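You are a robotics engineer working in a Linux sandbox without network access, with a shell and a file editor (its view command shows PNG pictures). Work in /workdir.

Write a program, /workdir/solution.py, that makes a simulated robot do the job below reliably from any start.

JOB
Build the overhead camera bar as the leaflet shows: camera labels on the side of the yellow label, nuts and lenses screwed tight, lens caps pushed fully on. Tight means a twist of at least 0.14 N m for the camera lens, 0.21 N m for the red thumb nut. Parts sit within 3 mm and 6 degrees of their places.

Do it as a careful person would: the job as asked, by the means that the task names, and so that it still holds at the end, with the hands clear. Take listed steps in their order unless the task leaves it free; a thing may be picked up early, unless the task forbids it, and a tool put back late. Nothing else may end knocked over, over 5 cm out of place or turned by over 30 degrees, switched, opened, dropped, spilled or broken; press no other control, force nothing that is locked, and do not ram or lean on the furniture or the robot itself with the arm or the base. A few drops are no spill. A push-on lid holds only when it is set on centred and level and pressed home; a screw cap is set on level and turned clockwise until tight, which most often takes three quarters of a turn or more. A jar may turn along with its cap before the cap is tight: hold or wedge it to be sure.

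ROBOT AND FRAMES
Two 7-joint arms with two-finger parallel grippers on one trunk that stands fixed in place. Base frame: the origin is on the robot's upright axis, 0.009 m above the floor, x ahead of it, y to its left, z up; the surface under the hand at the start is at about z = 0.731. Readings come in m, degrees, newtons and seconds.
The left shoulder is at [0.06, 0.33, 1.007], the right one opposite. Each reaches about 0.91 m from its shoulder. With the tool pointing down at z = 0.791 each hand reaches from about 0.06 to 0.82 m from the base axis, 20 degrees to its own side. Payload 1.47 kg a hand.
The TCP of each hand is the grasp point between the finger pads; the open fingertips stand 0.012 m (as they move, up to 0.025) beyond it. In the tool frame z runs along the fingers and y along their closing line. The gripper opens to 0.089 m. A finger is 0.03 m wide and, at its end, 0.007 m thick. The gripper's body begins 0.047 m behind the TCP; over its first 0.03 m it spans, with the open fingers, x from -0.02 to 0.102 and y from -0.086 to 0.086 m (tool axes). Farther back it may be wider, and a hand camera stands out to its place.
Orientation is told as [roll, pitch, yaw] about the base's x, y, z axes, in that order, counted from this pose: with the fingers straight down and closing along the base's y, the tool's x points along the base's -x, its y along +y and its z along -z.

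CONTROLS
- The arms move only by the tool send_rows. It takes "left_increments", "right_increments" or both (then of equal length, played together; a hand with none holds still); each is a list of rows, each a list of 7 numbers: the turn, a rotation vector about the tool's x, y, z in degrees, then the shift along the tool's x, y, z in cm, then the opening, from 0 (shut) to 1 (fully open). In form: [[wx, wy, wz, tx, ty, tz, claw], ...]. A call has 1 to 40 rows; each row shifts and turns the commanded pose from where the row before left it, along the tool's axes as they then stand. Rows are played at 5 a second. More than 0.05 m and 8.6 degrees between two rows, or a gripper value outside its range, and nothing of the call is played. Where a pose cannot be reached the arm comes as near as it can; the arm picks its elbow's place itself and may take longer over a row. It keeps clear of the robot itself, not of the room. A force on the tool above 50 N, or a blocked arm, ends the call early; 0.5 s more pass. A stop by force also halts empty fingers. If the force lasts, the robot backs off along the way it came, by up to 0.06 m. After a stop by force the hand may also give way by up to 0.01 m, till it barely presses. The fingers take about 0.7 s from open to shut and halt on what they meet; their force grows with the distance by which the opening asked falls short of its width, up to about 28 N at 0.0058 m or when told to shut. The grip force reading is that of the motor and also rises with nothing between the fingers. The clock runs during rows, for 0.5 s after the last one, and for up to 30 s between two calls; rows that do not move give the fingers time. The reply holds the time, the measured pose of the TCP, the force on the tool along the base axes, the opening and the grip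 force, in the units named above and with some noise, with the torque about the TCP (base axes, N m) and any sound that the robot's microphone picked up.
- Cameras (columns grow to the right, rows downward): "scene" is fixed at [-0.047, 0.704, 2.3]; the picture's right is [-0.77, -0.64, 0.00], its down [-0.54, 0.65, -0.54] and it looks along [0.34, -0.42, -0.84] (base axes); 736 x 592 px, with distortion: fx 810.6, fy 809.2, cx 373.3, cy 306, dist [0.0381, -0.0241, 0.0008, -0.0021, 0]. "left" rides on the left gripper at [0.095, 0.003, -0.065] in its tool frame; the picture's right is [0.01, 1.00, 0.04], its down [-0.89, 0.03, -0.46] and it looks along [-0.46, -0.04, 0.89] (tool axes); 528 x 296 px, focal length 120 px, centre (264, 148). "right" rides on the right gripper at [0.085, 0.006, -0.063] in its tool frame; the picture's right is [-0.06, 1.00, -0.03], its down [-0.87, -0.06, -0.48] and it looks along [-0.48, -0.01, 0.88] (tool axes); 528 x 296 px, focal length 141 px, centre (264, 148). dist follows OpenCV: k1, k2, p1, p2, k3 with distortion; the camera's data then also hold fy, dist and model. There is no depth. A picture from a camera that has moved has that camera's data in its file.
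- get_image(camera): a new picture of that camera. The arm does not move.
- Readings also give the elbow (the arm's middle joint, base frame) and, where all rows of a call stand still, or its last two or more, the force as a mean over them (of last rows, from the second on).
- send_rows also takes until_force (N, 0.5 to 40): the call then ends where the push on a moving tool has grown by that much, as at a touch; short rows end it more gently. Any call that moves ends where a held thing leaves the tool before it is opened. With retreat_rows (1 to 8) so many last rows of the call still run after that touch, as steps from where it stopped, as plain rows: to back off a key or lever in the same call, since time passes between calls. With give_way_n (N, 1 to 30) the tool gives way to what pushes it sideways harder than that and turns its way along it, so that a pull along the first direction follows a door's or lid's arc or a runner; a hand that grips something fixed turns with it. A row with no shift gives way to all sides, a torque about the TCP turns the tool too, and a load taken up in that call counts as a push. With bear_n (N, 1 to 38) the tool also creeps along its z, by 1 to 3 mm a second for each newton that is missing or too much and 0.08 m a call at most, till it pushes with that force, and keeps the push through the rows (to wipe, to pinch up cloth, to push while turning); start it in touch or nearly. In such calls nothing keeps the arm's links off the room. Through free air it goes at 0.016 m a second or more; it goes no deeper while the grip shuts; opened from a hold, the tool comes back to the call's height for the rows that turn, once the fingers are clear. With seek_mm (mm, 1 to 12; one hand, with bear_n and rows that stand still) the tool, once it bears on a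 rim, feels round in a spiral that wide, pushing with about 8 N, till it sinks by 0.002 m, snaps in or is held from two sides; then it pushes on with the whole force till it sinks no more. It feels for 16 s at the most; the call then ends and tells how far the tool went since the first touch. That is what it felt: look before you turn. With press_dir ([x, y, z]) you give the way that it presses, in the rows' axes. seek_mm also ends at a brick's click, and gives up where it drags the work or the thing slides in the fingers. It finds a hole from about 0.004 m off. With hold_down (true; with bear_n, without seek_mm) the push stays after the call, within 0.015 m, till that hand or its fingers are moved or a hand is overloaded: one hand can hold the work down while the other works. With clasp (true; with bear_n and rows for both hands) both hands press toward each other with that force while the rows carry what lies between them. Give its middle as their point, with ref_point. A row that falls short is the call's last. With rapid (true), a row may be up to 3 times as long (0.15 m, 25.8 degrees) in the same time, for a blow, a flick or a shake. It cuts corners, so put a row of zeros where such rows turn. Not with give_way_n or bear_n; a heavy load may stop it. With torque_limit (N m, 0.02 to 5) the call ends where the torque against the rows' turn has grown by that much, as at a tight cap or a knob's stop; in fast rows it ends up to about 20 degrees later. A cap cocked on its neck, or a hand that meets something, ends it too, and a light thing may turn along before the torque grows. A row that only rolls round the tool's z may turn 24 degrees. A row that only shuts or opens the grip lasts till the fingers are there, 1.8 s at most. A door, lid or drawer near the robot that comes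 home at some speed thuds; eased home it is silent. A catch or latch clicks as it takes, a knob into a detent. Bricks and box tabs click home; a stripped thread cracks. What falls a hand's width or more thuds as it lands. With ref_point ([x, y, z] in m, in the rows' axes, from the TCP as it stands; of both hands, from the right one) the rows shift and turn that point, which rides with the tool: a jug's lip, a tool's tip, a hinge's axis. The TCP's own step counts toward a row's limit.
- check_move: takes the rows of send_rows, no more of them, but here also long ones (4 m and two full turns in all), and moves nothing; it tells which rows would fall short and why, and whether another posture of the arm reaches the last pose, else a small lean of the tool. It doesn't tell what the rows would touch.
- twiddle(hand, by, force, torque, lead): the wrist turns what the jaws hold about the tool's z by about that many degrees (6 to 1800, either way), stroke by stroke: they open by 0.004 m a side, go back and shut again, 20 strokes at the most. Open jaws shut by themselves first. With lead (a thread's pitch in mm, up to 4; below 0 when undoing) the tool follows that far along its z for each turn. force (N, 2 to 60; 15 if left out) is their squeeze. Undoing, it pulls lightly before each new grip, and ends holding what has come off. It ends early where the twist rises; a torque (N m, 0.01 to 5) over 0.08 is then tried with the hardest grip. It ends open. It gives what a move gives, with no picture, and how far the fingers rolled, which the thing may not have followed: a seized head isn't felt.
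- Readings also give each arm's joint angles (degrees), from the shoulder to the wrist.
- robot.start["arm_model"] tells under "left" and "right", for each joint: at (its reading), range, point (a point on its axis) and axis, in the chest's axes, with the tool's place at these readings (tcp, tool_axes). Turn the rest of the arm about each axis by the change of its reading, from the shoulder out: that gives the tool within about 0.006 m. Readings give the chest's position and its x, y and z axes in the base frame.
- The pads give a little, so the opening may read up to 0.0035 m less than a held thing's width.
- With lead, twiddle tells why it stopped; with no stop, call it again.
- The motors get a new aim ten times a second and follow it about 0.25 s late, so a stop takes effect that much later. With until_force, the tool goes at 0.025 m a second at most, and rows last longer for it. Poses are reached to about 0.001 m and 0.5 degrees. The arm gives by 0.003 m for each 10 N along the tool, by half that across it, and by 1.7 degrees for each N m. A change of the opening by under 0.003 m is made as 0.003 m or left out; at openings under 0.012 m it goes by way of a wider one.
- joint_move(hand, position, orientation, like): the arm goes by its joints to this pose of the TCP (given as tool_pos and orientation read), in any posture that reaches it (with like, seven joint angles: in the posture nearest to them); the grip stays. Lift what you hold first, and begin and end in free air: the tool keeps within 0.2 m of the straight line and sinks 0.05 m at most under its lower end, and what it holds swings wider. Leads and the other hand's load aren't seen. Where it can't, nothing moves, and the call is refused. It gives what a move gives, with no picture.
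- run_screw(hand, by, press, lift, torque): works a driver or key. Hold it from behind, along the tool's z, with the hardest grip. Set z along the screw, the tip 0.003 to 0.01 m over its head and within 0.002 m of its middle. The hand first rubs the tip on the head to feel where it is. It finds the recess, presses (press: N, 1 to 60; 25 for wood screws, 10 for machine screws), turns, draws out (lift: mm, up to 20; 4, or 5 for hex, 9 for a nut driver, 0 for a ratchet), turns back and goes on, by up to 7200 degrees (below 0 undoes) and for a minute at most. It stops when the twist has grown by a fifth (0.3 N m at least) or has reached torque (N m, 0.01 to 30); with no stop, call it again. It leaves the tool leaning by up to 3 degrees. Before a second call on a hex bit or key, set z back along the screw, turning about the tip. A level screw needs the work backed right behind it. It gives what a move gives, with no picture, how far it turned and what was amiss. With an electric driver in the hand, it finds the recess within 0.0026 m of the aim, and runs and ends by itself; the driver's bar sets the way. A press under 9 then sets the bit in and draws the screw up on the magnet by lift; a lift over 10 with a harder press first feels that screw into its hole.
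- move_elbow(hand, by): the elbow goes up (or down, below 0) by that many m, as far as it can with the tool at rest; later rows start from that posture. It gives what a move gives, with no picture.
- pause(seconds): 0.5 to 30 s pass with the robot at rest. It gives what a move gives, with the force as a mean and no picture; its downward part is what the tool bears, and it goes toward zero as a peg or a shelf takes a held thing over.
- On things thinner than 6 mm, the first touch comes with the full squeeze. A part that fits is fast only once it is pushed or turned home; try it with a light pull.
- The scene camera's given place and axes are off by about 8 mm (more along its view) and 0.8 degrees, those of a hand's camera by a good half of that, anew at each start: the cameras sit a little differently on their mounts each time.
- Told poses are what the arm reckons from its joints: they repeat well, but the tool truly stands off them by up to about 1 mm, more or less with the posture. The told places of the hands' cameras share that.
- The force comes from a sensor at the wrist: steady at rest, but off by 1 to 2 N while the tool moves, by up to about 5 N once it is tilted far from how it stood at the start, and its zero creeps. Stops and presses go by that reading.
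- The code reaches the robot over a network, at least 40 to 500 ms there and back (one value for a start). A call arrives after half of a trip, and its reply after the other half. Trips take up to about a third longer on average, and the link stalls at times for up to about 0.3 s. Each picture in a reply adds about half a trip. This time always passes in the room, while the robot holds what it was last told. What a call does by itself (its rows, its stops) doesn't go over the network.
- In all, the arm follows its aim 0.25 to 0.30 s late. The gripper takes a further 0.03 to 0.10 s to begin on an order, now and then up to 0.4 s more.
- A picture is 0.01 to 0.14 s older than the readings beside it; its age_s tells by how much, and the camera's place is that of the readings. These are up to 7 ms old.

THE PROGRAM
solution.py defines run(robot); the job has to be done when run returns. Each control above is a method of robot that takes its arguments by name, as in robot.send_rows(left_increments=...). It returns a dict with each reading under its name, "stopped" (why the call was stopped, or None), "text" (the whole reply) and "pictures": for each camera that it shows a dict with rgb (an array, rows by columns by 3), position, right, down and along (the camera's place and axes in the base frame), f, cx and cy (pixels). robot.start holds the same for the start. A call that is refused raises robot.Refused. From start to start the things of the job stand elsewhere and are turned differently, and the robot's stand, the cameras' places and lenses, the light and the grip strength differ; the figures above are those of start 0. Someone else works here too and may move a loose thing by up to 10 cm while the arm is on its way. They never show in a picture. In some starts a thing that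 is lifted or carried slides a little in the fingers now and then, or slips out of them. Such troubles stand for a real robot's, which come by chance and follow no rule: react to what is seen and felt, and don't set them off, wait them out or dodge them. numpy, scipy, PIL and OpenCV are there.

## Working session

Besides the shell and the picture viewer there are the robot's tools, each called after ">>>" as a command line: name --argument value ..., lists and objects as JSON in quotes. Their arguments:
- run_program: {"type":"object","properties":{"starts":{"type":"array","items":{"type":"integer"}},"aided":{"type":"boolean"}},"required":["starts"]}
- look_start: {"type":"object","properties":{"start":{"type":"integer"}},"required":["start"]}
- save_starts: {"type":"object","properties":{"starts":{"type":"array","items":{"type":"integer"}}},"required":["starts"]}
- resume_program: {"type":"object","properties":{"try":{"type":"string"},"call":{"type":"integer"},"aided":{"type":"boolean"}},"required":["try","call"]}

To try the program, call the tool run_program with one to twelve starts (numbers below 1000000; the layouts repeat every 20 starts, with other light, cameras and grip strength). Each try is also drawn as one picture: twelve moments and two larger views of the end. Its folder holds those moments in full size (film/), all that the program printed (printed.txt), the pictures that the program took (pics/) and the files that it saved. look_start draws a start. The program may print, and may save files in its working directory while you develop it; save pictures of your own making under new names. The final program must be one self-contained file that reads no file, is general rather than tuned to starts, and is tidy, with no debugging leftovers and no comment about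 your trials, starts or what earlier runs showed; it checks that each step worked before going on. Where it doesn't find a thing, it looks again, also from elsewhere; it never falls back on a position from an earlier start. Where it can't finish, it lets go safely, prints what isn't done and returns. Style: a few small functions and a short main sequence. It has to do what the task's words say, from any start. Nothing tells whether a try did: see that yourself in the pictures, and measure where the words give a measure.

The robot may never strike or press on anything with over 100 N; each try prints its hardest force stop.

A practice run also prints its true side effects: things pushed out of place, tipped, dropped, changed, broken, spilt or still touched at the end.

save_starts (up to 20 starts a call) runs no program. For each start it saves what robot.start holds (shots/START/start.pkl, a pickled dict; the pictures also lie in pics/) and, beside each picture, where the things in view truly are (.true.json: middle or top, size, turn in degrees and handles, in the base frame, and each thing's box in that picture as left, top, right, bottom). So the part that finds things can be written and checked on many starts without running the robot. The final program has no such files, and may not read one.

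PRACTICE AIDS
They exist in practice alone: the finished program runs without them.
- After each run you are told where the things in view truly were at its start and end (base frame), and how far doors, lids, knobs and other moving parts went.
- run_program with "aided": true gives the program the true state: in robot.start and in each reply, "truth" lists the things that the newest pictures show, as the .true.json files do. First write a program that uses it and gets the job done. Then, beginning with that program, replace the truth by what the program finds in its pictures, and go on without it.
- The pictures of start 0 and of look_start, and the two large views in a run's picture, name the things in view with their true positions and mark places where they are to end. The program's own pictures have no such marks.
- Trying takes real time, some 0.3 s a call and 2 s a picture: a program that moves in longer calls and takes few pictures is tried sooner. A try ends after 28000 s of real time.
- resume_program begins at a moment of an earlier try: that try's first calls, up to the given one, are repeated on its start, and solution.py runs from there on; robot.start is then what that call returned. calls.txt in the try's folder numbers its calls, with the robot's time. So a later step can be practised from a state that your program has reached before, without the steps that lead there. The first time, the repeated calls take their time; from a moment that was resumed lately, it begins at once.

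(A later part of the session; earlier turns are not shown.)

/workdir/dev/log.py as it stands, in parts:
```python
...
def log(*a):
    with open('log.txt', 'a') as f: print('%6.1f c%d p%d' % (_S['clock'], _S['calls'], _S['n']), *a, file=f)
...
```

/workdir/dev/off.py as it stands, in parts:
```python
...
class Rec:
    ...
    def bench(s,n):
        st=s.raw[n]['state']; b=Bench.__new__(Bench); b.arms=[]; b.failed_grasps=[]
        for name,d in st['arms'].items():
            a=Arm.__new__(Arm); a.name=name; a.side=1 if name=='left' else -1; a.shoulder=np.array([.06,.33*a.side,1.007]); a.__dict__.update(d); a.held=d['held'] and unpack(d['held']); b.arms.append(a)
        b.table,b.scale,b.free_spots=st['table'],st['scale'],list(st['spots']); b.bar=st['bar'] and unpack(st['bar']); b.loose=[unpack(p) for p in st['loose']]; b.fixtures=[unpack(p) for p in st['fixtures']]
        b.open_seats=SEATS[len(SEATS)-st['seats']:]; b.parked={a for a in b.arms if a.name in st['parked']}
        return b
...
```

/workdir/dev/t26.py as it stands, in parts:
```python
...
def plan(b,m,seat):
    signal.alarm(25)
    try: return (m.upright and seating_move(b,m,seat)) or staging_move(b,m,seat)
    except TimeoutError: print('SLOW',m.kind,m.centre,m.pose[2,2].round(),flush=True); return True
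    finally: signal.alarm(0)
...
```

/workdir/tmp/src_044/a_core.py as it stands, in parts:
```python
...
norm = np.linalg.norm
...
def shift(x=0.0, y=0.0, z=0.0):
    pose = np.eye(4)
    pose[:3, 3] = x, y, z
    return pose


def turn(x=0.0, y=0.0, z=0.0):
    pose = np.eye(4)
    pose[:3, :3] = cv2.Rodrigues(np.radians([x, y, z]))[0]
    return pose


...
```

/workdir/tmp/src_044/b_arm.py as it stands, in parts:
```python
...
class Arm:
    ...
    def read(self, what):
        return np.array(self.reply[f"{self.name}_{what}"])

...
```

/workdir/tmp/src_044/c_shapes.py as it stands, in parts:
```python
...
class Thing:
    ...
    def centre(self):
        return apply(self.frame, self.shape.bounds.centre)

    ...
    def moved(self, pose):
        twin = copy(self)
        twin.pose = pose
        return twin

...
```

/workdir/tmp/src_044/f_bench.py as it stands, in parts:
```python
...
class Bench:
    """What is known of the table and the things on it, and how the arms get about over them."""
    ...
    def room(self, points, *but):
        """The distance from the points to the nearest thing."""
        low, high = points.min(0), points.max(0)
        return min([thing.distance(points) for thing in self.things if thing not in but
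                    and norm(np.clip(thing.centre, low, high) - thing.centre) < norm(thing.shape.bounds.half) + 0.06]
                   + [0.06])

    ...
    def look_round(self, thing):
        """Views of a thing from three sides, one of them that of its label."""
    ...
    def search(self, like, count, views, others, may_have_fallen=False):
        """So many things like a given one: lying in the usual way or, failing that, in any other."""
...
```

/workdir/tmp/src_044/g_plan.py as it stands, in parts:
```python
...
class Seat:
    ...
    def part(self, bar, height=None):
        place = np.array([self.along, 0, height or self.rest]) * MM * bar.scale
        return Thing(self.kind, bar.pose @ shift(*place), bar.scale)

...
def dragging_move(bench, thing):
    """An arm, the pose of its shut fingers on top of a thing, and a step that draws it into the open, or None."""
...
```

>>> run_program --starts '[300,305,139,143]' --aided true

```text
start 300: the program ran to its end; ended at 2018 s after 650 calls; force stops 0; side effects: none; picture: runs/045_start300/film.png
truly, at the start (base frame, m): camera bar middle [0.483, -0.139, 0.767], turned -47.0 degrees; clamp plate middle [0.718, -0.028, 0.745], turned 123.0 degrees; blue camera middle [0.493, 0.353, 0.753], turned 156.0 degrees; ring light middle [0.641, -0.576, 0.738], turned 108.0 degrees; orange lens cap middle [0.747, -0.241, 0.737], turned 141.0 degrees; blue camera middle [0.708, 0.361, 0.753], turned 6.0 degrees; ring light middle [0.884, -0.375, 0.738], turned 58.0 degrees; orange lens cap middle [0.504, -0.359, 0.737], turned 88.0 degrees; blue camera middle [0.633, 0.177, 0.753], turned -108.0 degrees; ring light middle [0.61, -0.454, 0.738], turned 115.0 degrees; orange lens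 cap middle [0.685, -0.362, 0.737], turned -21.0 degrees; bar spacer middle [0.549, 0.187, 0.746], turned -91.0 degrees; bar spacer middle [0.524, 0.035, 0.746], turned 35.0 degrees; camera lens middle [0.601, 0.315, 0.747], turned 166.0 degrees; camera lens middle [0.76, 0.23, 0.747], turned -99.0 degrees; camera lens middle [0.595, 0.257, 0.747], turned 130.0 degrees
truly, at the end (base frame, m): camera bar middle [0.482, -0.138, 0.767], turned -46.0 degrees; clamp plate middle [0.482, -0.139, 0.784], turned 134.0 degrees; blue camera middle [0.482, -0.138, 0.767], turned -45.0 degrees; ring light middle [0.641, -0.576, 0.738], turned 108.0 degrees; orange lens cap middle [0.747, -0.241, 0.737], turned 141.0 degrees; blue camera middle [0.568, -0.229, 0.767], turned -46.0 degrees; ring light middle [0.884, -0.375, 0.738], turned 58.0 degrees; orange lens cap middle [0.504, -0.359, 0.737], turned 88.0 degrees; blue camera middle [0.395, -0.048, 0.767], turned -48.0 degrees; ring light middle [0.61, -0.454, 0.738], turned 115.0 degrees; orange lens cap middle [0.685, -0.362, 0.737], turned -21.0 degrees; bar spacer middle [0.525, -0.184, 0.766], turned -113.0 degrees; bar spacer middle [0.439, -0.093, 0.766], turned 24.0 degrees; camera lens middle [0.601, 0.315, 0.747], turned 166.0 degrees; camera lens middle [0.482, -0.138, 0.805], turned -56.0 degrees; camera lens middle [0.395, -0.048, 0.805], turned -24.0 degrees
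forced; trying again
forced; trying again
end clock 2018.1 real 2145 cpu 111

start 305: the program ran to its end; ended at 1887 s after 1113 calls; force stops 0; side effects: none; picture: runs/045_start305/film.png
truly, at the start (base frame, m): camera bar middle [0.487, 0.059, 0.769], turned 127.0 degrees; clamp plate middle [0.669, 0.054, 0.75], turned 83.0 degrees; blue camera middle [0.89, 0.223, 0.756], turned -154.0 degrees; ring light middle [0.76, -0.163, 0.742], turned -1.0 degrees; orange lens cap middle [0.668, -0.503, 0.741], turned -171.0 degrees; blue camera middle [0.704, 0.294, 0.756], turned 60.0 degrees; ring light middle [0.712, -0.353, 0.742], turned -65.0 degrees; orange lens cap middle [0.648, -0.175, 0.741], turned -165.0 degrees; blue camera middle [0.445, 0.272, 0.756], turned -27.0 degrees; ring light middle [0.587, -0.423, 0.742], turned -68.0 degrees; orange lens cap middle [0.508, -0.163, 0.741], turned 68.0 degrees; bar spacer middle [0.619, 0.326, 0.749], turned 170.0 degrees; bar spacer middle [0.61, 0.376, 0.749], turned 119.0 degrees; camera lens middle [0.64, 0.481, 0.75], turned -17.0 degrees; camera lens middle [0.754, 0.042, 0.75], turned 150.0 degrees; camera lens middle [0.722, 0.392, 0.75], turned -67.0 degrees
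truly, at the end (base frame, m): camera bar middle [0.487, 0.059, 0.769], turned 128.0 degrees; clamp plate middle [0.669, 0.054, 0.75], turned 83.0 degrees; ring light middle [0.76, -0.163, 0.742], turned -1.0 degrees; orange lens cap middle [0.668, -0.503, 0.741], turned -171.0 degrees; blue camera middle [0.487, 0.059, 0.769], turned 128.0 degrees; ring light middle [0.712, -0.353, 0.742], turned -65.0 degrees; orange lens cap middle [0.648, -0.175, 0.741], turned -165.0 degrees; blue camera middle [0.558, -0.034, 0.769], turned 128.0 degrees; ring light middle [0.587, -0.423, 0.742], turned -68.0 degrees; orange lens cap middle [0.508, -0.163, 0.741], turned 68.0 degrees; bar spacer middle [0.619, 0.326, 0.749], turned 170.0 degrees; bar spacer middle [0.61, 0.376, 0.749], turned 119.0 degrees; camera lens middle [0.64, 0.481, 0.75], turned -17.0 degrees; camera lens middle [0.754, 0.042, 0.75], turned 150.0 degrees; camera lens middle [0.722, 0.392, 0.75], turned -67.0 degrees; red thumb nut middle [0.871, -0.268, 0.743], turned -160.0 degrees
the camera has moved; trying again
the camera was not where it should be; trying again
the camera was not where it should be; trying again
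no camera can be brought to its place; trying again
the camera was not where it should be; trying again
no camera can be brought to its place; trying again
the camera was not where it should be; trying again
no camera can be brought to its place; trying again
stopped: no camera can be brought to its place
not done: camera, spacer, spacer, plate, nut, nut, lens, lens
end clock 1887.1 real 1736 cpu 456

start 139: the program ran to its end; ended at 2013 s after 642 calls; force stops 0; side effects: none; picture: runs/045_start139/film.png
truly, at the start (base frame, m): camera bar middle [0.672, -0.144, 0.77], turned 109.0 degrees; clamp plate middle [0.733, -0.017, 0.75], turned -71.0 degrees; blue camera middle [0.585, 0.201, 0.757], turned 107.0 degrees; ring light middle [0.676, -0.546, 0.742], turned 127.0 degrees; orange lens cap middle [0.614, -0.473, 0.741], turned -119.0 degrees; blue camera middle [0.554, -0.072, 0.757], turned -41.0 degrees; ring light middle [0.819, -0.265, 0.742], turned -147.0 degrees; orange lens cap middle [0.509, -0.277, 0.741], turned 161.0 degrees; blue camera middle [0.688, 0.408, 0.757], turned 112.0 degrees; ring light middle [0.647, -0.378, 0.742], turned -180.0 degrees; orange lens cap middle [0.823, -0.575, 0.741], turned 113.0 degrees; bar spacer middle [0.903, 0.233, 0.75], turned -154.0 degrees; bar spacer middle [0.724, 0.202, 0.75], turned 174.0 degrees; camera lens middle [0.487, 0.068, 0.751], turned 158.0 degrees; camera lens middle [0.425, -0.039, 0.751], turned -57.0 degrees; camera lens middle [0.456, 0.265, 0.751], turned -99.0 degrees
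truly, at the end (base frame, m): camera bar middle [0.671, -0.146, 0.77], turned 109.0 degrees; clamp plate middle [0.671, -0.146, 0.787], turned -71.0 degrees; blue camera middle [0.671, -0.145, 0.771], turned 110.0 degrees; ring light middle [0.676, -0.546, 0.742], turned 127.0 degrees; orange lens cap middle [0.614, -0.473, 0.741], turned -119.0 degrees; blue camera middle [0.711, -0.264, 0.771], turned 107.0 degrees; ring light middle [0.819, -0.265, 0.742], turned -147.0 degrees; orange lens cap middle [0.509, -0.277, 0.741], turned 161.0 degrees; blue camera middle [0.631, -0.027, 0.771], turned 109.0 degrees; ring light middle [0.647, -0.378, 0.742], turned -180.0 degrees; orange lens cap middle [0.823, -0.575, 0.741], turned 113.0 degrees; bar spacer middle [0.651, -0.086, 0.77], turned 107.0 degrees; bar spacer middle [0.691, -0.205, 0.77], turned 127.0 degrees; camera lens middle [0.671, -0.145, 0.809], turned 29.0 degrees; camera lens middle [0.711, -0.264, 0.809], turned 6.0 degrees; camera lens middle [0.456, 0.265, 0.751], turned -99.0 degrees
forced; trying again
forced; trying again
end clock 2013.2 real 2105 cpu 117

start 143: the program ran to its end; ended at 2259 s after 711 calls; force stops 0; side effects: none; picture: runs/045_start143/film.png
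truly, at the start (base frame, m): camera bar middle [0.44, -0.018, 0.769], turned 49.0 degrees; clamp plate middle [0.644, 0.008, 0.75], turned -99.0 degrees; blue camera middle [0.495, 0.314, 0.756], turned 58.0 degrees; ring light middle [0.716, -0.402, 0.741], turned 136.0 degrees; orange lens cap middle [0.41, -0.278, 0.741], turned -5.0 degrees; blue camera middle [0.729, 0.408, 0.756], turned -36.0 degrees; ring light middle [0.53, -0.273, 0.741], turned 73.0 degrees; orange lens cap middle [0.637, -0.479, 0.741], turned 171.0 degrees; blue camera middle [0.587, 0.299, 0.756], turned -141.0 degrees; ring light middle [0.433, -0.168, 0.741], turned 158.0 degrees; orange lens cap middle [0.512, -0.187, 0.741], turned -75.0 degrees; bar spacer middle [0.771, 0.283, 0.749], turned -38.0 degrees; bar spacer middle [0.582, 0.18, 0.749], turned 64.0 degrees; camera lens middle [0.378, 0.331, 0.75], turned -69.0 degrees; camera lens middle [0.479, 0.426, 0.75], turned -54.0 degrees; camera lens middle [0.583, 0.224, 0.75], turned -147.0 degrees
truly, at the end (base frame, m): camera bar middle [0.437, -0.02, 0.769], turned 49.0 degrees; clamp plate middle [0.437, -0.02, 0.785], turned -131.0 degrees; blue camera middle [0.359, -0.111, 0.769], turned 48.0 degrees; ring light middle [0.716, -0.402, 0.741], turned 136.0 degrees; orange lens cap middle [0.41, -0.278, 0.741], turned -5.0 degrees; blue camera middle [0.515, 0.071, 0.769], turned 49.0 degrees; ring light middle [0.53, -0.273, 0.741], turned 73.0 degrees; orange lens cap middle [0.637, -0.479, 0.741], turned 171.0 degrees; blue camera middle [0.437, -0.02, 0.769], turned 51.0 degrees; ring light middle [0.433, -0.168, 0.741], turned 158.0 degrees; orange lens cap middle [0.512, -0.187, 0.741], turned -75.0 degrees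; bar spacer middle [0.476, 0.025, 0.768], turned 24.0 degrees; bar spacer middle [0.399, -0.066, 0.768], turned 107.0 degrees; camera lens middle [0.437, -0.02, 0.806], turned 69.0 degrees; camera lens middle [0.479, 0.426, 0.75], turned -54.0 degrees; camera lens middle [0.359, -0.111, 0.806], turned -30.0 degrees
forced; trying again
forced; trying again
end clock 2259.0 real 2486 cpu 128
```

```bash
cd /workdir && for s in 300 139 143; do echo == $s; grep -E "twiddle|borne|TROUBLE|DONE (nut|lens)|  J " runs/045_start$s/log.txt | sed 's/the twist at the wrist rose to the torque asked for/T/' | cut -c1-130; done; echo; sed -n '/DONE camera 0/,$p' runs/045_start305/log.txt | grep -v '^      ' | cut -c1-200 | head -40; grep -n '^      camera' runs/045_start305/log.txt
```

```text
== 300
 909.0 c386 p123   ! twiddle None  1090.0 [439.4 -93.1 821.2] [-0.3, 0.1, 0.2] 0.0411
 909.0 c386 p123   J left [   8.9   38.2   46.7  102.4  -34.7   54.  -164.8]
 969.1 c387 p123   ! twiddle None  900.0 [440.3 -92.2 820.4] [0.2, -0.5, 0.2] 0.0408
 969.1 c387 p123   J left [   6.5   39.1   49.   103.1  -36.7   53.6 -164.3]
1005.4 c388 p123   ! twiddle T  293.0 [438.9 -92.8 819.7] [0.4, -0.3, -0.5] 0.0405
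1005.4 c388 p123   J left [  15.7   34.    37.5  103.9  -27.2   50.2 -103.4]
1026.5 c401 p124   borne 0.28
1030.5 c403 p124 DONE nut -62.5
1175.1 c444 p135   ! twiddle None  1060.0 [ 525.8 -183.9  820.8] [-0.8, 0.3, 0.2] 0.0405
1175.1 c444 p135   J right [ 29.7  16.  -12.4 123.2   4.6  41.5 159.8]
1234.6 c445 p135   ! twiddle None  900.0 [ 526.2 -183.5  819.5] [-0.8, 0.2, -0.2] 0.0396
1234.6 c445 p135   J right [ 30.7  16.2 -13.7 123.4   6.5  41.  158.4]
1303.9 c446 p135   ! twiddle None  551.0 [ 525.1 -183.7  818.5] [-1.0, 0.0, -0.5] 0.0396
1303.9 c446 p135   J right [  0.5  16.3  17.2 123.8  -6.7  40.5 -59.9]
1309.0 c448 p135 TROUBLE in screw_tight forced
1369.3 c465 p142   ! twiddle T  221.0 [ 524.9 -183.   816.4] [-0.9, 0.5, -0.8] 0.0405
1369.3 c465 p142   J right [ 35.5  16.7 -18.3 123.7   7.8  40.7  47.4]
1374.1 c467 p142 DONE nut 62.5
1574.7 c529 p157   ! twiddle None  1100.0 [395.5 -47.6 829.1] [0.5, -0.4, 0.0] 0.048
1574.7 c529 p157   J left [  -1.8   27.6   53.6  118.5  -30.5   47.8 -175.3]
1620.5 c530 p157   ! twiddle T  386.0 [395.4 -47.4 828.8] [0.2, -0.3, 0.2] 0.048
1620.5 c530 p157   J left [ 27.1  18.7  22.4 119.1 -10.8  44.   -3.8]
1638.5 c542 p158   borne 0.24
1642.2 c544 p158 DONE lens -125
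1885.6 c620 p177   ! twiddle None  1080.0 [ 481.8 -138.   828.1] [1.0, -0.3, 0.3] 0.0477
1885.6 c620 p177   J left [  18.5   47.    41.5   83.6  -34.3   61.7 -157.6]
1931.5 c621 p177   ! twiddle T  412.0 [ 482.2 -138.2  827.2] [0.8, 0.0, -0.2] 0.0468
1931.5 c621 p177   J left [ 38.5  39.9  12.7  84.7 -10.4  56.2  -3. ]
1935.6 c623 p177 TROUBLE in screw_tight forced
2008.7 c646 p184   ! twiddle T  1.0 [ 482.2 -138.3  828.2] [1.3, -0.6, 0.2] 0.048
2008.7 c646 p184   J left [45.9 39.4  2.8 84.2 -2.2 56.5 -3.8]
2012.4 c648 p184 DONE lens 0
== 139
1024.0 c413 p130   ! twiddle None  1080.0 [ 691.9 -204.5  825.7] [-0.8, -0.2, 0.2] 0.0396
1024.0 c413 p130   J right [ 30.2  45.7 -27.3  79.   22.9  60.5 163.8]
1104.8 c414 p130   ! twiddle None  905.0 [ 692.3 -204.4  824. ] [-0.5, -0.1, 0.3] 0.0396
1104.8 c414 p130   J right [ 28.8  44.7 -24.9  80.4  21.2  58.5 149.9]
1166.6 c415 p130   ! twiddle T  230.0 [ 692.4 -204.9  824. ] [-0.4, -0.1, 0.1] 0.0396
1166.6 c415 p130   J right [13.4 42.2 -3.1 80.5  2.7 56.8 39.7]
1195.2 c435 p131   borne 0.28
1199.5 c437 p131 DONE nut -62.5
1337.4 c474 p142   ! twiddle None  1080.0 [651.7 -85.9 824.6] [-0.2, 0.1, 0.2] 0.0404
1337.4 c474 p142   J right [ 40.7  44.2 -25.7  81.2  21.6  58.8 161. ]
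1408.9 c475 p142   ! twiddle None  905.0 [652.  -85.8 822.1] [-0.5, 0.4, 0.3] 0.0396
1408.9 c475 p142   J right [ 38.7  43.5 -22.6  82.   19.1  57.4 151.4]
1428.5 c476 p142   ! twiddle T  1.0 [652.2 -85.6 822. ] [-0.3, 0.5, 0.4] 0.0396
1428.5 c476 p142   J right [14.8 41.8 10.2 82.2 -7.7 55.9 -9.4]
1432.7 c478 p142 TROUBLE in screw_tight forced
1482.4 c495 p149   ! twiddle T  1.0 [651.9 -85.9 820.2] [-0.5, 0.5, 0.3] 0.0404
1482.4 c495 p149   J right [24.4 42.1 -2.7 81.   2.1 57.  15.8]
1486.6 c497 p149 DONE nut 62.5
1666.0 c549 p164   ! twiddle None  1070.0 [ 711.4 -264.6  832.2] [-0.2, 0.1, 0.6] 0.0476
1666.0 c549 p164   J right [ 24.8  48.7 -29.7  73.4  25.3  64.7 162.7]
1702.0 c550 p164   ! twiddle T  289.0 [ 711.9 -264.7  832.1] [-0.6, 0.3, 0.3] 0.0476
1702.0 c550 p164   J right [ 9.9 45.  -6.5 74.2  6.3 61.5 47.2]
1721.3 c562 p165   borne 0.23
1725.1 c564 p165 DONE lens -125
1908.5 c618 p180   ! twiddle None  1070.0 [ 671.1 -145.8  833.3] [-0.3, -0.1, 0.6] 0.048
1908.5 c618 p180   J right [ 33.8  43.  -23.9  81.   19.1  59.7 161.2]
1943.9 c619 p180   ! twiddle T  290.0 [ 671.3 -145.7  832.5] [-0.4, -0.3, 0.8] 0.048
1943.9 c619 p180   J right [18.2 40.6 -1.9 81.5  1.6 57.8 46.9]
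1948.6 c621 p180 TROUBLE in screw_tight forced
2003.0 c638 p187   ! twiddle T  1.0 [ 670.1 -146.2  831.5] [-0.7, -0.1, 0.8] 0.048
2003.0 c638 p187   J right [17.7 40.6 -1.3 81.5  1.1 58.  11.9]
2007.0 c640 p187 DONE lens 0
== 143
 911.9 c367 p123   ! twiddle None  1100.0 [401.8 -63.7 822.4] [0.0, 0.1, -0.2] 0.038
 911.9 c367 p123   J left [   0.9   31.7   52.6  114.5  -33.4   49.4 -174.3]
 971.5 c368 p123   ! twiddle None  900.0 [401.9 -63.1 820.6] [0.4, -0.3, -0.3] 0.038
 971.5 c368 p123   J left [  -0.9   33.2   54.5  114.5  -35.    49.7 -174. ]
1015.6 c369 p123   ! twiddle T  377.0 [401.8 -62.8 819.2] [0.2, 0.0, -0.5] 0.0383
1015.6 c369 p123   J left [ 32.1  21.4  17.7 116.6  -9.2  42.5  19. ]
1060.4 c402 p124   borne 0.27
1065.3 c404 p124 DONE nut -62.5
1229.3 c449 p135   ! twiddle None  1100.0 [479.5  27.6 822.4] [-0.3, 0.0, -0.8] 0.038
1229.3 c449 p135   J left [  -8.3   28.6   47.7  115.4  -28.7   48.2 -175.6]
1289.1 c450 p135   ! twiddle None  900.0 [478.8  27.7 820.5] [-0.3, 0.2, -0.5] 0.0383
1289.1 c450 p135   J left [  -9.1   28.7   48.3  116.1  -29.8   47.2 -174.8]
1359.1 c451 p135   ! twiddle None  599.0 [479.3  29.3 821.3] [-0.3, 0.3, -0.5] 0.0383
1359.1 c451 p135   J left [-16.9  33.9  57.5 115.5 -37.7  50.6 -74.7]
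1364.9 c453 p135 TROUBLE in screw_tight forced
1491.5 c473 p142   ! twiddle None  709.0 [479.6  27.9 817.4] [-0.6, -0.1, 0.5] 0.0383
1491.5 c473 p142   J right [ 21.8  27.4  20.3 108.2 -12.2  46.3 -53. ]
1537.5 c506 p143   borne 0.27
1542.5 c508 p143 DONE nut 62.5
1862.1 c610 p169   ! twiddle None  1090.0 [ 359.4 -110.3  830.9] [0.4, 0.3, -0.2] 0.0452
1862.1 c610 p169   J left [   8.6   33.4   52.9  110.8  -33.6   52.7 -171.8]
1907.5 c611 p169   ! twiddle T  387.0 [ 359.6 -110.8  830.6] [0.3, 0.0, -0.3] 0.0452
1907.5 c611 p169   J left [ 38.4  22.9  18.7 112.   -9.5  46.8  16.9]
1927.3 c623 p170   borne 0.31
1931.2 c625 p170 DONE lens -125
2145.4 c687 p185   ! twiddle None  1090.0 [437.1 -20.8 830.3] [0.4, -0.1, -0.1] 0.0452
2145.4 c687 p185   J left [  -2.1   27.2   48.6  116.   -27.8   48.3 -173.5]
2191.1 c688 p185   ! twiddle T  387.0 [436.8 -20.1 829.8] [0.8, -0.2, 0.1] 0.0452
2191.1 c688 p185   J left [ 28.1  19.2  15.8 117.1  -8.2  44.4  16.6]
2195.3 c690 p185 TROUBLE in screw_tight forced
2249.5 c707 p192   ! twiddle T  2.0 [437.2 -21.2 829.6] [0.1, 0.2, -0.2] 0.0452
2249.5 c707 p192   J left [ 34.7  19.1   8.7 116.7  -4.   44.5 -11.9]
2253.5 c709 p192 DONE lens 0

 310.3 c171 p67 DONE camera 0
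 320.0 c177 p70 inspect camera [889.8 224.3 755.1] up1 h-154 sc0.40 err [-0.2  1.3 -0.9] yaw 0 tilt 0
 328.3 c180 p71 TROUBLE in approach the camera has moved
 342.9 c188 p74 inspect bar [487.1  59.7 767.9] up1 h128 sc0.40 err [ 0.1  0.7 -1. ] yaw -0 tilt 0
 473.7 c281 p117 survey table 734.5 scale 0.9339 8 
 473.7 c281 p117 TROUBLE in inspect the camera was not where it should be
 515.7 c287 p120 inspect bar [486.4  59.6 767.9] up1 h128 sc0.40 err [-0.6  0.6 -1. ] yaw 0 tilt 0
 630.3 c374 p160 survey table 734.5 scale 0.9339 7 
 630.3 c374 p160 TROUBLE in inspect the camera was not where it should be
 770.2 c460 p200 survey table 734.5 scale 0.9339 7 
 814.5 c468 p203 inspect bar [486.5  59.5 767.9] up1 h128 sc0.40 err [-0.5  0.5 -1. ] yaw 0 tilt 0
 927.4 c555 p243 survey table 734.5 scale 0.9339 8 
 927.4 c555 p243 TROUBLE in place no camera can be brought to its place
 969.4 c561 p246 inspect bar [486.4  59.9 767.9] up1 h128 sc0.38 err [-0.6  0.9 -1. ] yaw 0 tilt 0
1082.5 c648 p286 survey table 734.5 scale 0.9339 7 
1082.5 c648 p286 TROUBLE in inspect the camera was not where it should be
1125.8 c655 p289 inspect bar [486.5  59.8 767.9] up1 h128 sc0.40 err [-0.5  0.8 -1. ] yaw 0 tilt 0
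1236.8 c741 p329 survey table 734.5 scale 0.9339 7 
1236.8 c741 p329 TROUBLE in place no camera can be brought to its place
1378.4 c828 p369 survey table 734.5 scale 0.9339 8 
1420.4 c834 p372 inspect bar [486.1  59.5 767.9] up1 h128 sc0.39 err [-0.9  0.5 -1. ] yaw -0 tilt 0
1535.2 c921 p412 survey table 734.5 scale 0.9339 7 
1535.2 c921 p412 TROUBLE in inspect the camera was not where it should be
1579.7 c929 p415 inspect bar [486.5  59.5 767.9] up1 h128 sc0.40 err [-0.5  0.5 -1. ] yaw 0 tilt 0
1619.2 c954 p425   sync [1.8 0.4 0.8] [0.3 0.7 0.3]
1694.8 c1016 p455 survey table 734.5 scale 0.9339 7 
1694.8 c1016 p455 TROUBLE in place no camera can be brought to its place
1739.1 c1024 p458 inspect bar [486.4  59.7 767.9] up1 h128 sc0.39 err [-0.6  0.7 -1. ] yaw 0 tilt 0
1852.2 c1111 p498 survey table 734.5 scale 0.9339 8 
1852.2 c1111 p498 TROUBLE in place no camera can be brought to its place
6:      camera [703.1 295.4 755.1] up1 h60 sc0.38 
7:      camera [890.2 225.  755.1] up1 h-154 sc0.37 
8:      camera [444.5 272.1 755.1] up1 h-28 sc0.34 
43:      camera [985.5 197.3 755.1] up1 h-158 sc0.44 
78:      camera [985.2 197.3 755.1] up1 h-160 sc0.41 
114:      camera [985.2 197.5 755.1] up1 h-158 sc0.43 
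151:      camera [984.9 197.4 755.1] up1 h-159 sc0.42 
```

View /workdir/runs/045_start305/film.png

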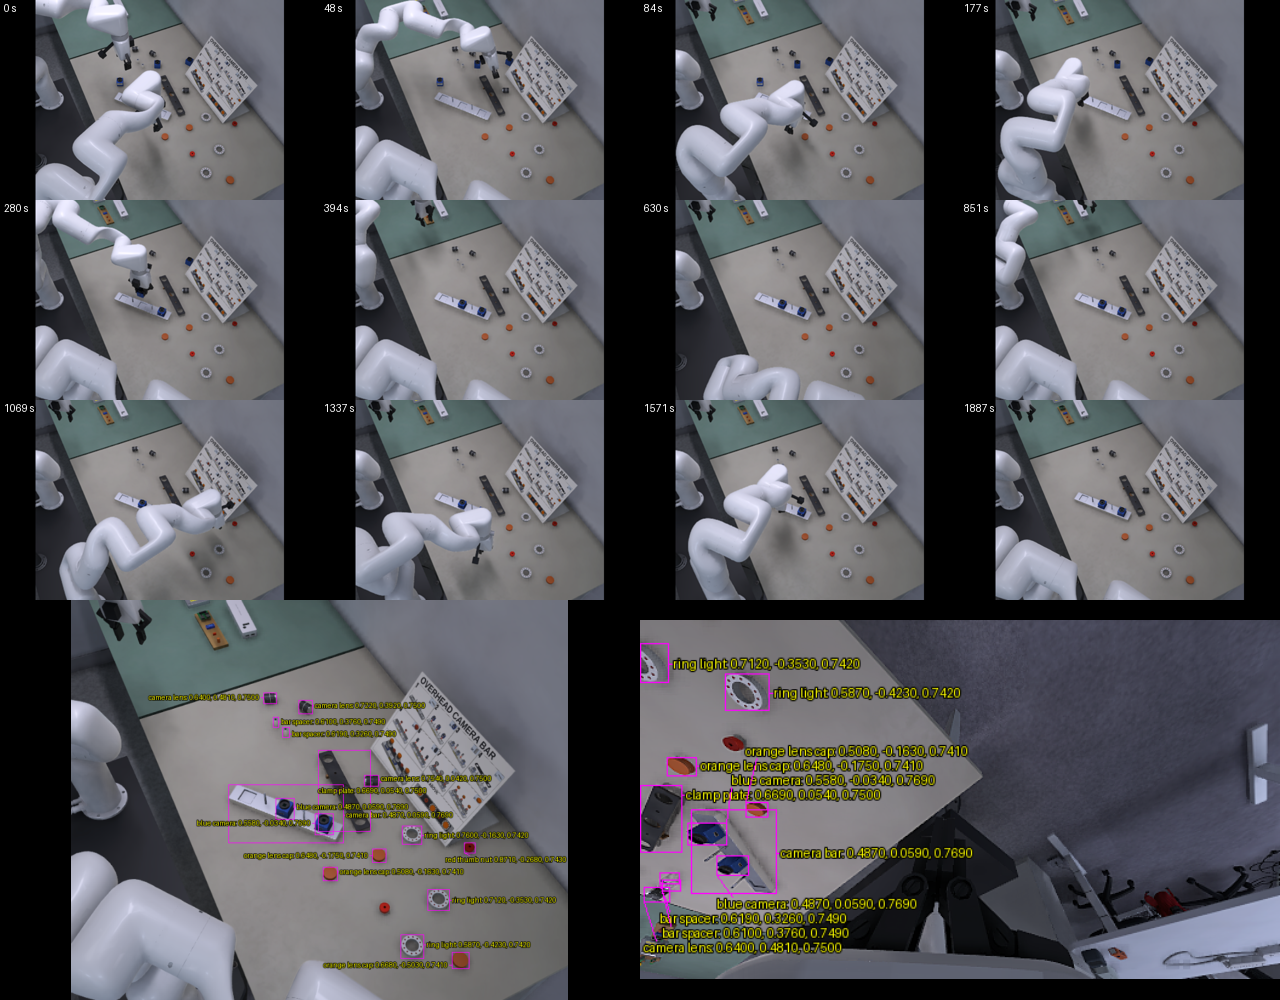

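```bash
cd /workdir; cat dev/t26.py dev/off.py; python3 - <<'EOF'
import glob,re,numpy as np
for f in sorted(glob.glob('runs/0[2-4]*/log.txt')):
    L=open(f).read().split('\n')
    for i,l in enumerate(L):
        m=re.search(r'TROUBLE in \w+ the (.*) has moved',l)
        if m:
            k=m.group(1)
            def pos(l):
                m=re.search(r'(?:inspect|     ) '+k+r' \[([^\]]*)\]',l); return m and np.array(m.group(1).split(),float)
            a=[p for p in map(pos,L[:i]) if p is not None]; b=[p for p in map(pos,L[i:]) if p is not None]
            if a and b: print(f[5:-8],l[:7],k,a[-1][:2],(b[0]-a[-1]).round()[:2])
EOF
```

```text
# Monte Carlo: is there a plan for a part that fell? args: runs
exec(open('/workdir/dev/off.py').read())
def cases(run,per=2):
    r=Rec(run); rng=np.random.default_rng(int(run[-3:])); seen=set()
    for n in sorted(r.raw):
        st=r.raw[n]['state']
        if not st['loose'] or st['seats'] in seen or not st['seats']: continue
        seen.add(st['seats'])
        for k in range(per):
            b=r.bench(n); seat=b.open_seats[0]; goal=seat.part(b.bar)
            ts=[t for t in b.loose if t.kind==seat.kind]
            if not ts: continue
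            t=min(ts,key=lambda p:norm(p.centre-goal.centre)); b.loose.remove(t)
            rests={'camera':[UPRIGHT,FLIPPED,LYING,LYING,LYING],'spacer':[UPRIGHT,LYING,LYING],'plate':[UPRIGHT],'nut':[UPRIGHT,FLIPPED,UPRIGHT,FLIPPED,LYING],'lens':[LYING]*5+[UPRIGHT,FLIPPED]}.get(t.kind,[UPRIGHT,FLIPPED]*6+[LYING])
            for _ in range(200):
                yaw=rng.uniform(0,360) if t.kind!='plate' else heading(goal.pose[:,0])+rng.normal(0,25)
                m=Thing(t.kind,turn(z=yaw),b.scale).turned(rests[rng.integers(len(rests))],b.table)
                p=t.centre+(goal.centre-t.centre)*np.clip(rng.uniform(-.4,1.3),0,1)+rng.normal(0,.025,3)
                m=m.moved(shift(*(p-m.centre)*LEVEL)@m.pose)
                if b.room(m.points)>.001: break
            else: continue
            d=turn(z=rng.uniform(0,360))[:3,0]*.002
            for _ in range(int(rng.exponential(.05)/.002)):
                if b.room(m.points+d)<.001 or (m.centre+d)[0]<.27 or abs((m.centre+d)[1])>.58: break
                m.pose=shift(*d)@m.pose
            b.loose.append(m); yield (run,n,k),b,m,seat
import signal
def alarm(*a): raise TimeoutError
signal.signal(signal.SIGALRM,alarm)
def plan(b,m,seat):
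    signal.alarm(25)
    try: return (m.upright and seating_move(b,m,seat)) or staging_move(b,m,seat)
    except TimeoutError: print('SLOW',m.kind,m.centre,m.pose[2,2].round(),flush=True); return True
    finally: signal.alarm(0)
if __name__=='__main__':
  for run in sys.argv[1:]:
    o=[];N=0;t0=time.time()
    for key,b,m,seat in cases(run):
        N+=1
        if not plan(b,m,seat):
            near=min([t for t in b.things if t is not m],key=lambda t:t.distance(m.points))
            o.append('%s %d.%d up%.0f %s %s %.0f g%d%s'%(m.kind[:4],key[1],key[2],m.pose[2,2],np.int32(m.centre[:2]*1000),near.kind,near.distance(m.points)*1000,len(grasps(b,m,LEANING)),' DRAG' if 'dragging_move' in globals() and dragging_move(b,m) else ''))
    print(run[-3:],N,'%.0fs'%(time.time()-t0),' | '.join(o),flush=True)
# offline helpers: exec src and load recorded views
import glob,pickle,types,sys,time,os
for f in sorted(glob.glob('/workdir/src/[a-y]_*.py')): exec(compile(open(f).read(),f,'exec'))
np.set_printoptions(precision=4,suppress=True,linewidth=200)
NAMES={'camera bar':'bar','clamp plate':'plate','blue camera':'camera','ring light':'ring light','orange lens cap':'cap','bar spacer':'spacer','camera lens':'lens','red thumb nut':'nut'}
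def load(run):
    raw=pickle.load(open(f'/workdir/runs/{run}/views.pkl','rb')); arms={}; views=[]
    for v in raw:
        if v['cam'] not in arms:
            a=Arm.__new__(Arm); a.name=v['cam']; a.side=1 if a.name=='left' else -1; a.shoulder=np.array([.06,.33*a.side,1.007]); a.mount=v['mount']; a.mount_error=np.eye(4); a.calibrated=False; a.held=None; a.white=np.ones(3)*180; arms[a.name]=a
        w=View(arms[v['cam']],v,v['opening']); w.tag=v['tag']; w.raw=v; views.append(w)
    return [arms[k] for k in sorted(arms)],views
def truth_things(views):
    T={}
    for v in views:
        for t in v.raw['truth']: T[t['name'],tuple(t['centre'])]=t
    s=[t['size'][0]/.35 for t in T.values() if t['name']=='camera bar'][0]; out=[]
    for t in T.values():
        if t['name'] not in NAMES: continue
        k=NAMES[t['name']]; P=shift(*t['centre'])@turn(z=t['yaw'])
        if t['tilt']==90: P=P@turn(y=-90)
        out.append(Thing(k,P@shift(z=-t['size'][2]/2),s))
    z0=np.mean([t.pose[2,3] for t in out if t.kind not in('lens','plate')])
    for t in out:
        if t.kind not in('lens','plate'): t.pose[2,3]=z0
    return out
def crop(view,thing,others=(),size=300,zoom=None,draw=True,centre=None,span=None):
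    pts,px,nr=view.edges(thing,others)
    if len(px)<3: return np.zeros((size,size,3),np.uint8)
    c=(px.min(0)+px.max(0))/2 if centre is None else view.project(centre); r=span or (px.max(0)-px.min(0)).max()/2+6
    k=size/2/r; M=np.array([[k,0,size/2-k*c[0]],[0,k,size/2-k*c[1]]])
    im=cv2.warpAffine(np.ascontiguousarray(view.raw['rgb'][:,:,::-1]),M,(size,size),flags=cv2.INTER_CUBIC)
    im=(255*(im/255.)**.7).astype(np.uint8)
    if draw:
        for p in px@M[:,:2].T+M[:,2]: cv2.circle(im,tuple(np.round(p*16).astype(int)),14,(0,255,0),-1,cv2.LINE_AA,4)
    return im
def sheet(ims,n=5,name='/workdir/tmp/m.png'):
    ims=list(ims)
    while len(ims)%n: ims.append(ims[0]*0)
    cv2.imwrite(name,np.vstack([np.hstack(ims[i:i+n]) for i in range(0,len(ims),n)]))
def err6(P): return np.r_[P[:3,3]*1000,turn_between(np.eye(4),P)]
def calibrated(n):
    arms,views=load(f'010_start{n}' if n<20 else f'021_start{n}'); views=[v for v in views if n<20 or v.tag=='early']; errs,ts=pickle.load(open(f'/workdir/tmp/cal{n}.pkl','rb'))
    for a,e in zip(arms,errs): a.mount_error=e; a.calibrated=True
    return arms,views,[Thing(*t) for t in ts]
def regress(sets,maxd=.22):
    from collections import defaultdict
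    G=defaultdict(list)
    for views,things in sets:
        for v in views:
            for t in things:
                if norm(t.pose[:3,3]-v.pose[:3,3])>maxd+(.1 if t.kind in('bar','plate') else 0): continue
                m=v.match(t,things)
                if not m: continue
                push=m.slopes()[0][:,:3]@t.frame[:3,:3]; miss=m.misses()
                for k,s in enumerate(SHAPES[t.kind]):
                    q=m.points-s.centre; b=np.abs(q[:,:2])-s.half[:2]+s.corner
                    on=np.abs(norm(np.maximum(b,0),axis=1)-s.corner)<1e-4
                    n=unit(np.maximum(b,0)*np.sign(q[:,:2]))
                    for name,sel in (('top',np.abs(q[:,2]-s.half[2])<1e-6),('bot',np.abs(q[:,2]+s.half[2])<1e-6),('side',np.abs(q[:,2])<s.half[2]-1e-6)):
                        i=on&sel
                        G[t.kind,tuple(np.round(np.r_[2*s.half[:2],s.centre[2]-s.half[2],s.centre[2]+s.half[2]]*1000,1).tolist()),name].append(np.c_[(push[i,:2]*n[i]).sum(1)/2000,push[i,2]/1000,miss[i],m.weights[i]])
    for key,r in G.items():
        r=np.vstack(r)
        if len(r)<150: continue
        x=np.zeros(2)
        for _ in range(20):
            w=r[:,3]/(1+((r[:,2]-r[:,:2]@x)/.7)**2)**2; x=np.linalg.solve(r[:,:2].T*w@r[:,:2]+np.eye(2),r[:,:2].T*w@r[:,2])
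        print(key,len(r),'dD %.2f dz %.2f mad %.2f w %.2f'%(*x,np.median(np.abs(r[:,2]-r[:,:2]@x)),r[:,3].mean()))
exec(open('/workdir/src/z_main.py').read())
def unpack(p):
    t=Thing(*p[:3])
    if p[3]: t.shape=Shape(*[Solid(*s) for s in p[3]])
    return t
class Rec:
    def __init__(s,run):
        s.dir=glob.glob(f'/workdir/runs/{run}')[0]; s.raw={}
        with open(s.dir+'/views.pkl','rb') as f:
            while f.peek(1): v=pickle.load(f); s.raw[v['n']]=v
        s.files=sorted([f for f in glob.glob(s.dir+'/pics/*.png') if not os.path.basename(f).startswith('000')],key=lambda f:int(os.path.basename(f).split('_')[0]))
        s.files=s.files[len(s.files)-len(s.raw):]; s.first=min(s.raw)
    def bench(s,n):
        st=s.raw[n]['state']; b=Bench.__new__(Bench); b.arms=[]; b.failed_grasps=[]
        for name,d in st['arms'].items():
            a=Arm.__new__(Arm); a.name=name; a.side=1 if name=='left' else -1; a.shoulder=np.array([.06,.33*a.side,1.007]); a.__dict__.update(d); a.held=d['held'] and unpack(d['held']); b.arms.append(a)
        b.table,b.scale,b.free_spots=st['table'],st['scale'],list(st['spots']); b.bar=st['bar'] and unpack(st['bar']); b.loose=[unpack(p) for p in st['loose']]; b.fixtures=[unpack(p) for p in st['fixtures']]
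        b.open_seats=SEATS[len(SEATS)-st['seats']:]; b.parked={a for a in b.arms if a.name in st['parked']}
        return b
    def view(s,n,b=None):
        b=b or s.bench(n); v=dict(s.raw[n]); v['rgb']=cv2.imread(s.files[n-s.first])[:,:,::-1]
        w=View(b.arms[v['cam']=='right'],v,v['opening']); w.raw=v; w.bench=b; w.n=n; return w
def overlay(v,things,k=1.4):
    im=cv2.resize(np.ascontiguousarray(v.raw['rgb'][:,:,::-1]),None,fx=k,fy=k,interpolation=cv2.INTER_CUBIC)
    for t in things:
        for p in (v.edges(t,things)[1]+.5)*k-.5: cv2.circle(im,tuple(np.round(p*16).astype(int)),10,(0,255,0),-1,cv2.LINE_AA,4)
    cv2.putText(im,str(v.n),(5,20),0,.6,(0,0,255),2); return im
def held(v): return v.arm.held.moved(v.tool@v.arm.held.pose)
022_start103  268.0  bar [440.4 -17.6] [0. 0.]
022_start103 1053.0  bar [440.5 -18.3] [1. 1.]
022_start103 1257.2  bar [441.1 -17.6] [ 0. -0.]
022_start103 1473.0  bar [441.1 -17.7] [0. 0.]
022_start103 1686.7  bar [441.1 -17.6] [ 0. -0.]
023_start101  427.1  spacer [653.4 295.6] [100.   6.]
023_start101  521.2  bar [462.4  62.6] [0. 0.]
023_start101  575.0  bar [462.6  62.6] [-0. -0.]
023_start101  627.5  bar [462.4  62.5] [-0.  0.]
023_start101  680.4  bar [462.3  62.6] [0. 0.]
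023_start101  734.3  bar [462.4  62.6] [ 0. -0.]
023_start102  212.7  camera [763.4 277.7] [-85.  -5.]
023_start107  307.3  camera [757.4  77.6] [ 66. -51.]
023_start107 1002.2  bar [ 625.1 -287.7] [ 0. -0.]
023_start107 1053.6  bar [ 625.1 -288. ] [ 0. -0.]
023_start107 1106.0  bar [ 625.1 -288.1] [0. 0.]
024_start101  368.4  spacer [582.5 186.7] [ 92. -26.]
024_start102 2146.2  ring light [396.9   6.3] [-0.  0.]
024_start102 2181.9  ring light [396.7   6.6] [ 0. -0.]
024_start102 2218.4  ring light [396.8   6.4] [-0.  0.]
024_start102 2255.6  ring light [396.5   6.4] [0. 0.]
024_start102 2291.2  ring light [396.7   6.4] [0. 0.]
024_start102 2328.4  ring light [396.8   6.6] [0. 0.]
024_start104 2070.8  ring light [ 534.6 -286.8] [-0.  0.]
024_start104 2115.5  ring light [ 534.5 -286.8] [-0. -0.]
024_start104 2153.4  ring light [ 534.2 -286.9] [0. 0.]
024_start104 2193.8  ring light [ 534.5 -286.9] [-0.  0.]
024_start104 2232.9  ring light [ 534.3 -286.9] [0. 0.]
024_start104 2273.9  ring light [ 534.5 -286.9] [-0.  0.]
024_start104 2312.7  ring light [ 534.4 -286.9] [0. 0.]
025_start101  658.8  spacer [455.7 218.5] [-1. -1.]
025_start101  690.7  spacer [454.4 217.7] [  -4. -310.]
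025_start101  934.3  spacer [465.2  24.5] [11.  2.]
025_start101  995.4  spacer [476.3  26.4] [-18. -49.]
025_start101 1056.0  spacer [458.6 -22.3] [0. 2.]
025_start103  302.9  camera [586.9 299. ] [-63.  14.]
025_start106  884.3  nut [ 384.1 -310.6] [ 41. -63.]
025_start107 2634.2  ring light [445.5   7.6] [0. 0.]
025_start107 2723.7  ring light [443.9   6.4] [0. 0.]
025_start107 2903.9  ring light [ 4.471e+02 -2.000e-01] [1. 0.]
026_start105  419.1  lens [400.5 -41.8] [-27.  96.]
026_start119  521.5  cap [ 822.4 -574.8] [ 0. -0.]
027_start133  387.7  camera [344.3   5. ] [87. 17.]
027_start134  282.4  camera [485.3 184. ] [59. 60.]
027_start137  675.4  nut [ 420.7 -121.7] [ 46. -27.]
027_start138  607.9  spacer [665.7 260. ] [ 56. -40.]
027_start139  364.8  camera [396.   54.6] [23. 72.]
028_start141  411.7  spacer [582.7 188. ] [43. 82.]
028_start142  627.9  bar [611.8  74.9] [0. 1.]
028_start142  696.1  bar [612.   75.6] [0. 0.]
028_start142  767.7  bar [612.1  75.7] [-0.  0.]
028_start143  667.0  plate [644.8   8.6] [-0. -0.]
028_start149  378.8  camera [606.3 161.9] [33. 41.]
028_start160  464.2  camera [547.3 -39.8] [ 30. -72.]
028_start161 1820.1  ring light [ 601.5 -457.4] [-7. 85.]
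028_start162  358.9  camera [504.2 364.5] [-11.  55.]
033_start171  317.9  camera [826.2 313.5] [55. 40.]
033_start172  209.7  camera [402.4  93.3] [60. 48.]
033_start172 3012.3  lens [ 721.4 -182.6] [-156. -255.]
033_start174  665.7  spacer [666.9 172.3] [-64.  -2.]
033_start174 1202.7  nut [ 428.  -349.1] [0. 0.]
033_start174 2438.3  bar [ 501.4 -113.7] [-88.  61.]
033_start174 2515.7  bar [413.5 -52.4] [ -58. -130.]
033_start174 2711.8  nut [ 340.5 -124. ] [-0.  0.]
033_start175 1165.8  spacer [522.5 437.9] [-38. -84.]
033_start175 1415.6  plate [700.9 -45.2] [ 0. -0.]
033_start175 1578.7  plate [665.  -33.9] [-2. -3.]
033_start179 1232.2  spacer [398.6  58.7] [-46. -32.]
033_start185  243.4  camera [444.8 272. ] [-91.  -1.]
033_start187 1118.5  spacer [441.8   0.6] [ 0. -0.]
034_start174  200.3  nut [ 507.6 -394.2] [0. 0.]
034_start175  264.5  nut [ 409.  -426.5] [-0.  0.]
034_start176  226.7  nut [ 628.  -219.6] [-0.  0.]
034_start185  242.2  nut [ 580.4 -312.3] [ 0. -0.]
039_start300  307.8  camera [493.  353.1] [-21.  53.]
039_start306  240.3  camera [616.6 177.5] [54. -8.]
039_start307  242.8  camera [745.1 -31.7] [-45.  50.]
039_start313  547.1  spacer [686.9 -52.5] [-10.  47.]
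039_start319  217.7  camera [553.4 -71.5] [ 9. 52.]
042_start300  394.5  camera [707.4 360.8] [ 40. -73.]
042_start300 1318.6  nut [439.2 -93.3] [0. 0.]
042_start300 1683.2  bar [ 465.8 -121.4] [-12.  50.]
042_start300 2211.2  bar [439.3 -58.5] [12. 39.]
042_start305  376.8  camera [393.4   6.5] [-1. -1.]
042_start305  688.1  nut [ 580.1 -311.4] [94. 24.]
042_start310  388.8  camera [458.  312.2] [-77. -52.]
044_start300  435.8  camera [431.3  55.4] [64. 24.]
044_start305  369.8  camera [394.1   7.7] [-1. -2.]
044_start305  395.7  camera [393.    6.1] [-0.  0.]
045_start305  328.3  camera [889.8 224.3] [ 96. -27.]
```

```bash
cd /workdir && cat dev/par.sh; cat > dev/t27.py <<'EOF'
# Monte Carlo: a part that someone moved by 5-10 cm: views and plan? args: runs
exec(open('/workdir/dev/t26.py').read().split("if __name__")[0])
Bench.go_over=lambda *a:None; Arm.look=lambda a:1
for run in sys.argv[1:]:
    r=Rec(run); rng=np.random.default_rng(int(run[-3:])); seen=set(); o=[]; N=0
    for n in sorted(r.raw):
        st=r.raw[n]['state']
        if not st['loose'] or st['seats'] in seen or not st['seats']: continue
        seen.add(st['seats'])
        for k in range(4):
            b=r.bench(n); seat=b.open_seats[0]; goal=seat.part(b.bar)
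            ts=[t for t in b.loose if t.kind==seat.kind]
            if not ts or seat.kind=='plate': continue
            t=min(ts,key=lambda p:norm(p.centre-goal.centre)); b.loose.remove(t)
            for _ in range(200):
                m=t.moved(shift(*turn(z=rng.uniform(0,360))[:3,0]*rng.uniform(.05,.1))@t.pose)
                if b.room(m.points,b.fixtures[1])>.01: break
            b.loose.append(m); N+=1
            far=min(norm((m.centre-a.shoulder)[:2]) for a in b.arms)
            if far<.7 and b.room(m.points,m)>.04 and far>.3: continue
            nv=len(b.look_round(m))
            try: p=plan(b,m,seat)
            except Trouble: p=None
            if nv<1 or not p: o.append('%s %s r%.0f v%d %s room%.0f'%(m.kind[:4],np.int32(m.centre[:2]*1000),far*1000,nv,'plan' if p else 'DRAG' if dragging_move(b,m) else 'NONE',b.room(m.points,m)*1000))
    print(run[-3:],N,' | '.join(o),flush=True)
EOF
ls -d runs/039* runs/027* runs/028* | tr '\n' ' '
```

```text
#!/bin/bash
# par.sh script args...: runs the script on two halves of the args
s=$1; shift; a=("$@"); h=$(( (${#a[@]}+1)/2 )); export OMP_NUM_THREADS=1 OPENBLAS_NUM_THREADS=1
python3 $s "${a[@]:0:$h}" > /workdir/tmp/a.txt 2>&1 & python3 $s "${a[@]:$h}" > /workdir/tmp/b.txt 2>&1; wait; cat /workdir/tmp/a.txt /workdir/tmp/b.txt
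runs/027_start125 runs/027_start126 runs/027_start130 runs/027_start131 runs/027_start132 runs/027_start133 runs/027_start134 runs/027_start135 runs/027_start136 runs/027_start137 runs/027_start138 runs/027_start139 runs/028_start140 runs/028_start141 runs/028_start142 runs/028_start143 runs/028_start144 runs/028_start147 runs/028_start148 runs/028_start149 runs/028_start160 runs/028_start161 runs/028_start162 runs/028_start168 runs/039_start300 runs/039_start301 runs/039_start302 runs/039_start303 runs/039_start304 runs/039_start305 runs/039_start306 runs/039_start307 runs/039_start308 runs/039_start309 runs/039_start313 runs/039_start319 
```

```bash
cd /workdir && time dev/par.sh dev/t27.py 039_start30{0..9} 039_start313 039_start319 027_start13{0,1,2,4,5,6,7,8}
```

```text
300 64 
301 64 
302 64 
303 64 spac [780 211] r731 v3 NONE room-19
304 64 spac [861 -47] r850 v2 NONE room-50
305 64 came [969 258] r913 v2 NONE room60 | nut [ 938 -238] r884 v3 NONE room-10 | nut [ 909 -223] r856 v3 NONE room-25 | nut [ 955 -277] r897 v3 NONE room30
306 64 cap [ 904 -238] r850 v3 NONE room-57 | cap [ 976 -344] r917 v1 NONE room45 | cap [ 955 -355] r896 v3 NONE room55
307 64 spac [ 887 -230] r834 v3 NONE room-39
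308 64 
309 64 
313 64 spac [903  39] r893 v0 NONE room-45 | spac [898  75] r876 v0 NONE room-43
319 64 spac [993 245] r938 v0 NONE room26 | spac [948 160] r905 v2 NONE room-52
130 64 nut [ 896 -126] r861 v0 plan room24 | nut [ 939 -146] r898 v0 NONE room48 | nut [ 870 -169] r826 v0 plan room60 | nut [ 978 -167] r933 v0 NONE room60
131 64 
132 64 
134 64 lens [880 -41] r870 v3 NONE room-48
135 64 nut [ 936 -456] r886 v3 NONE room60
136 64 
137 64 
138 64 lens [876 -25] r872 v2 NONE room-57
real	2m6.229s
user	3m46.208s
sys	0m0.138s
```

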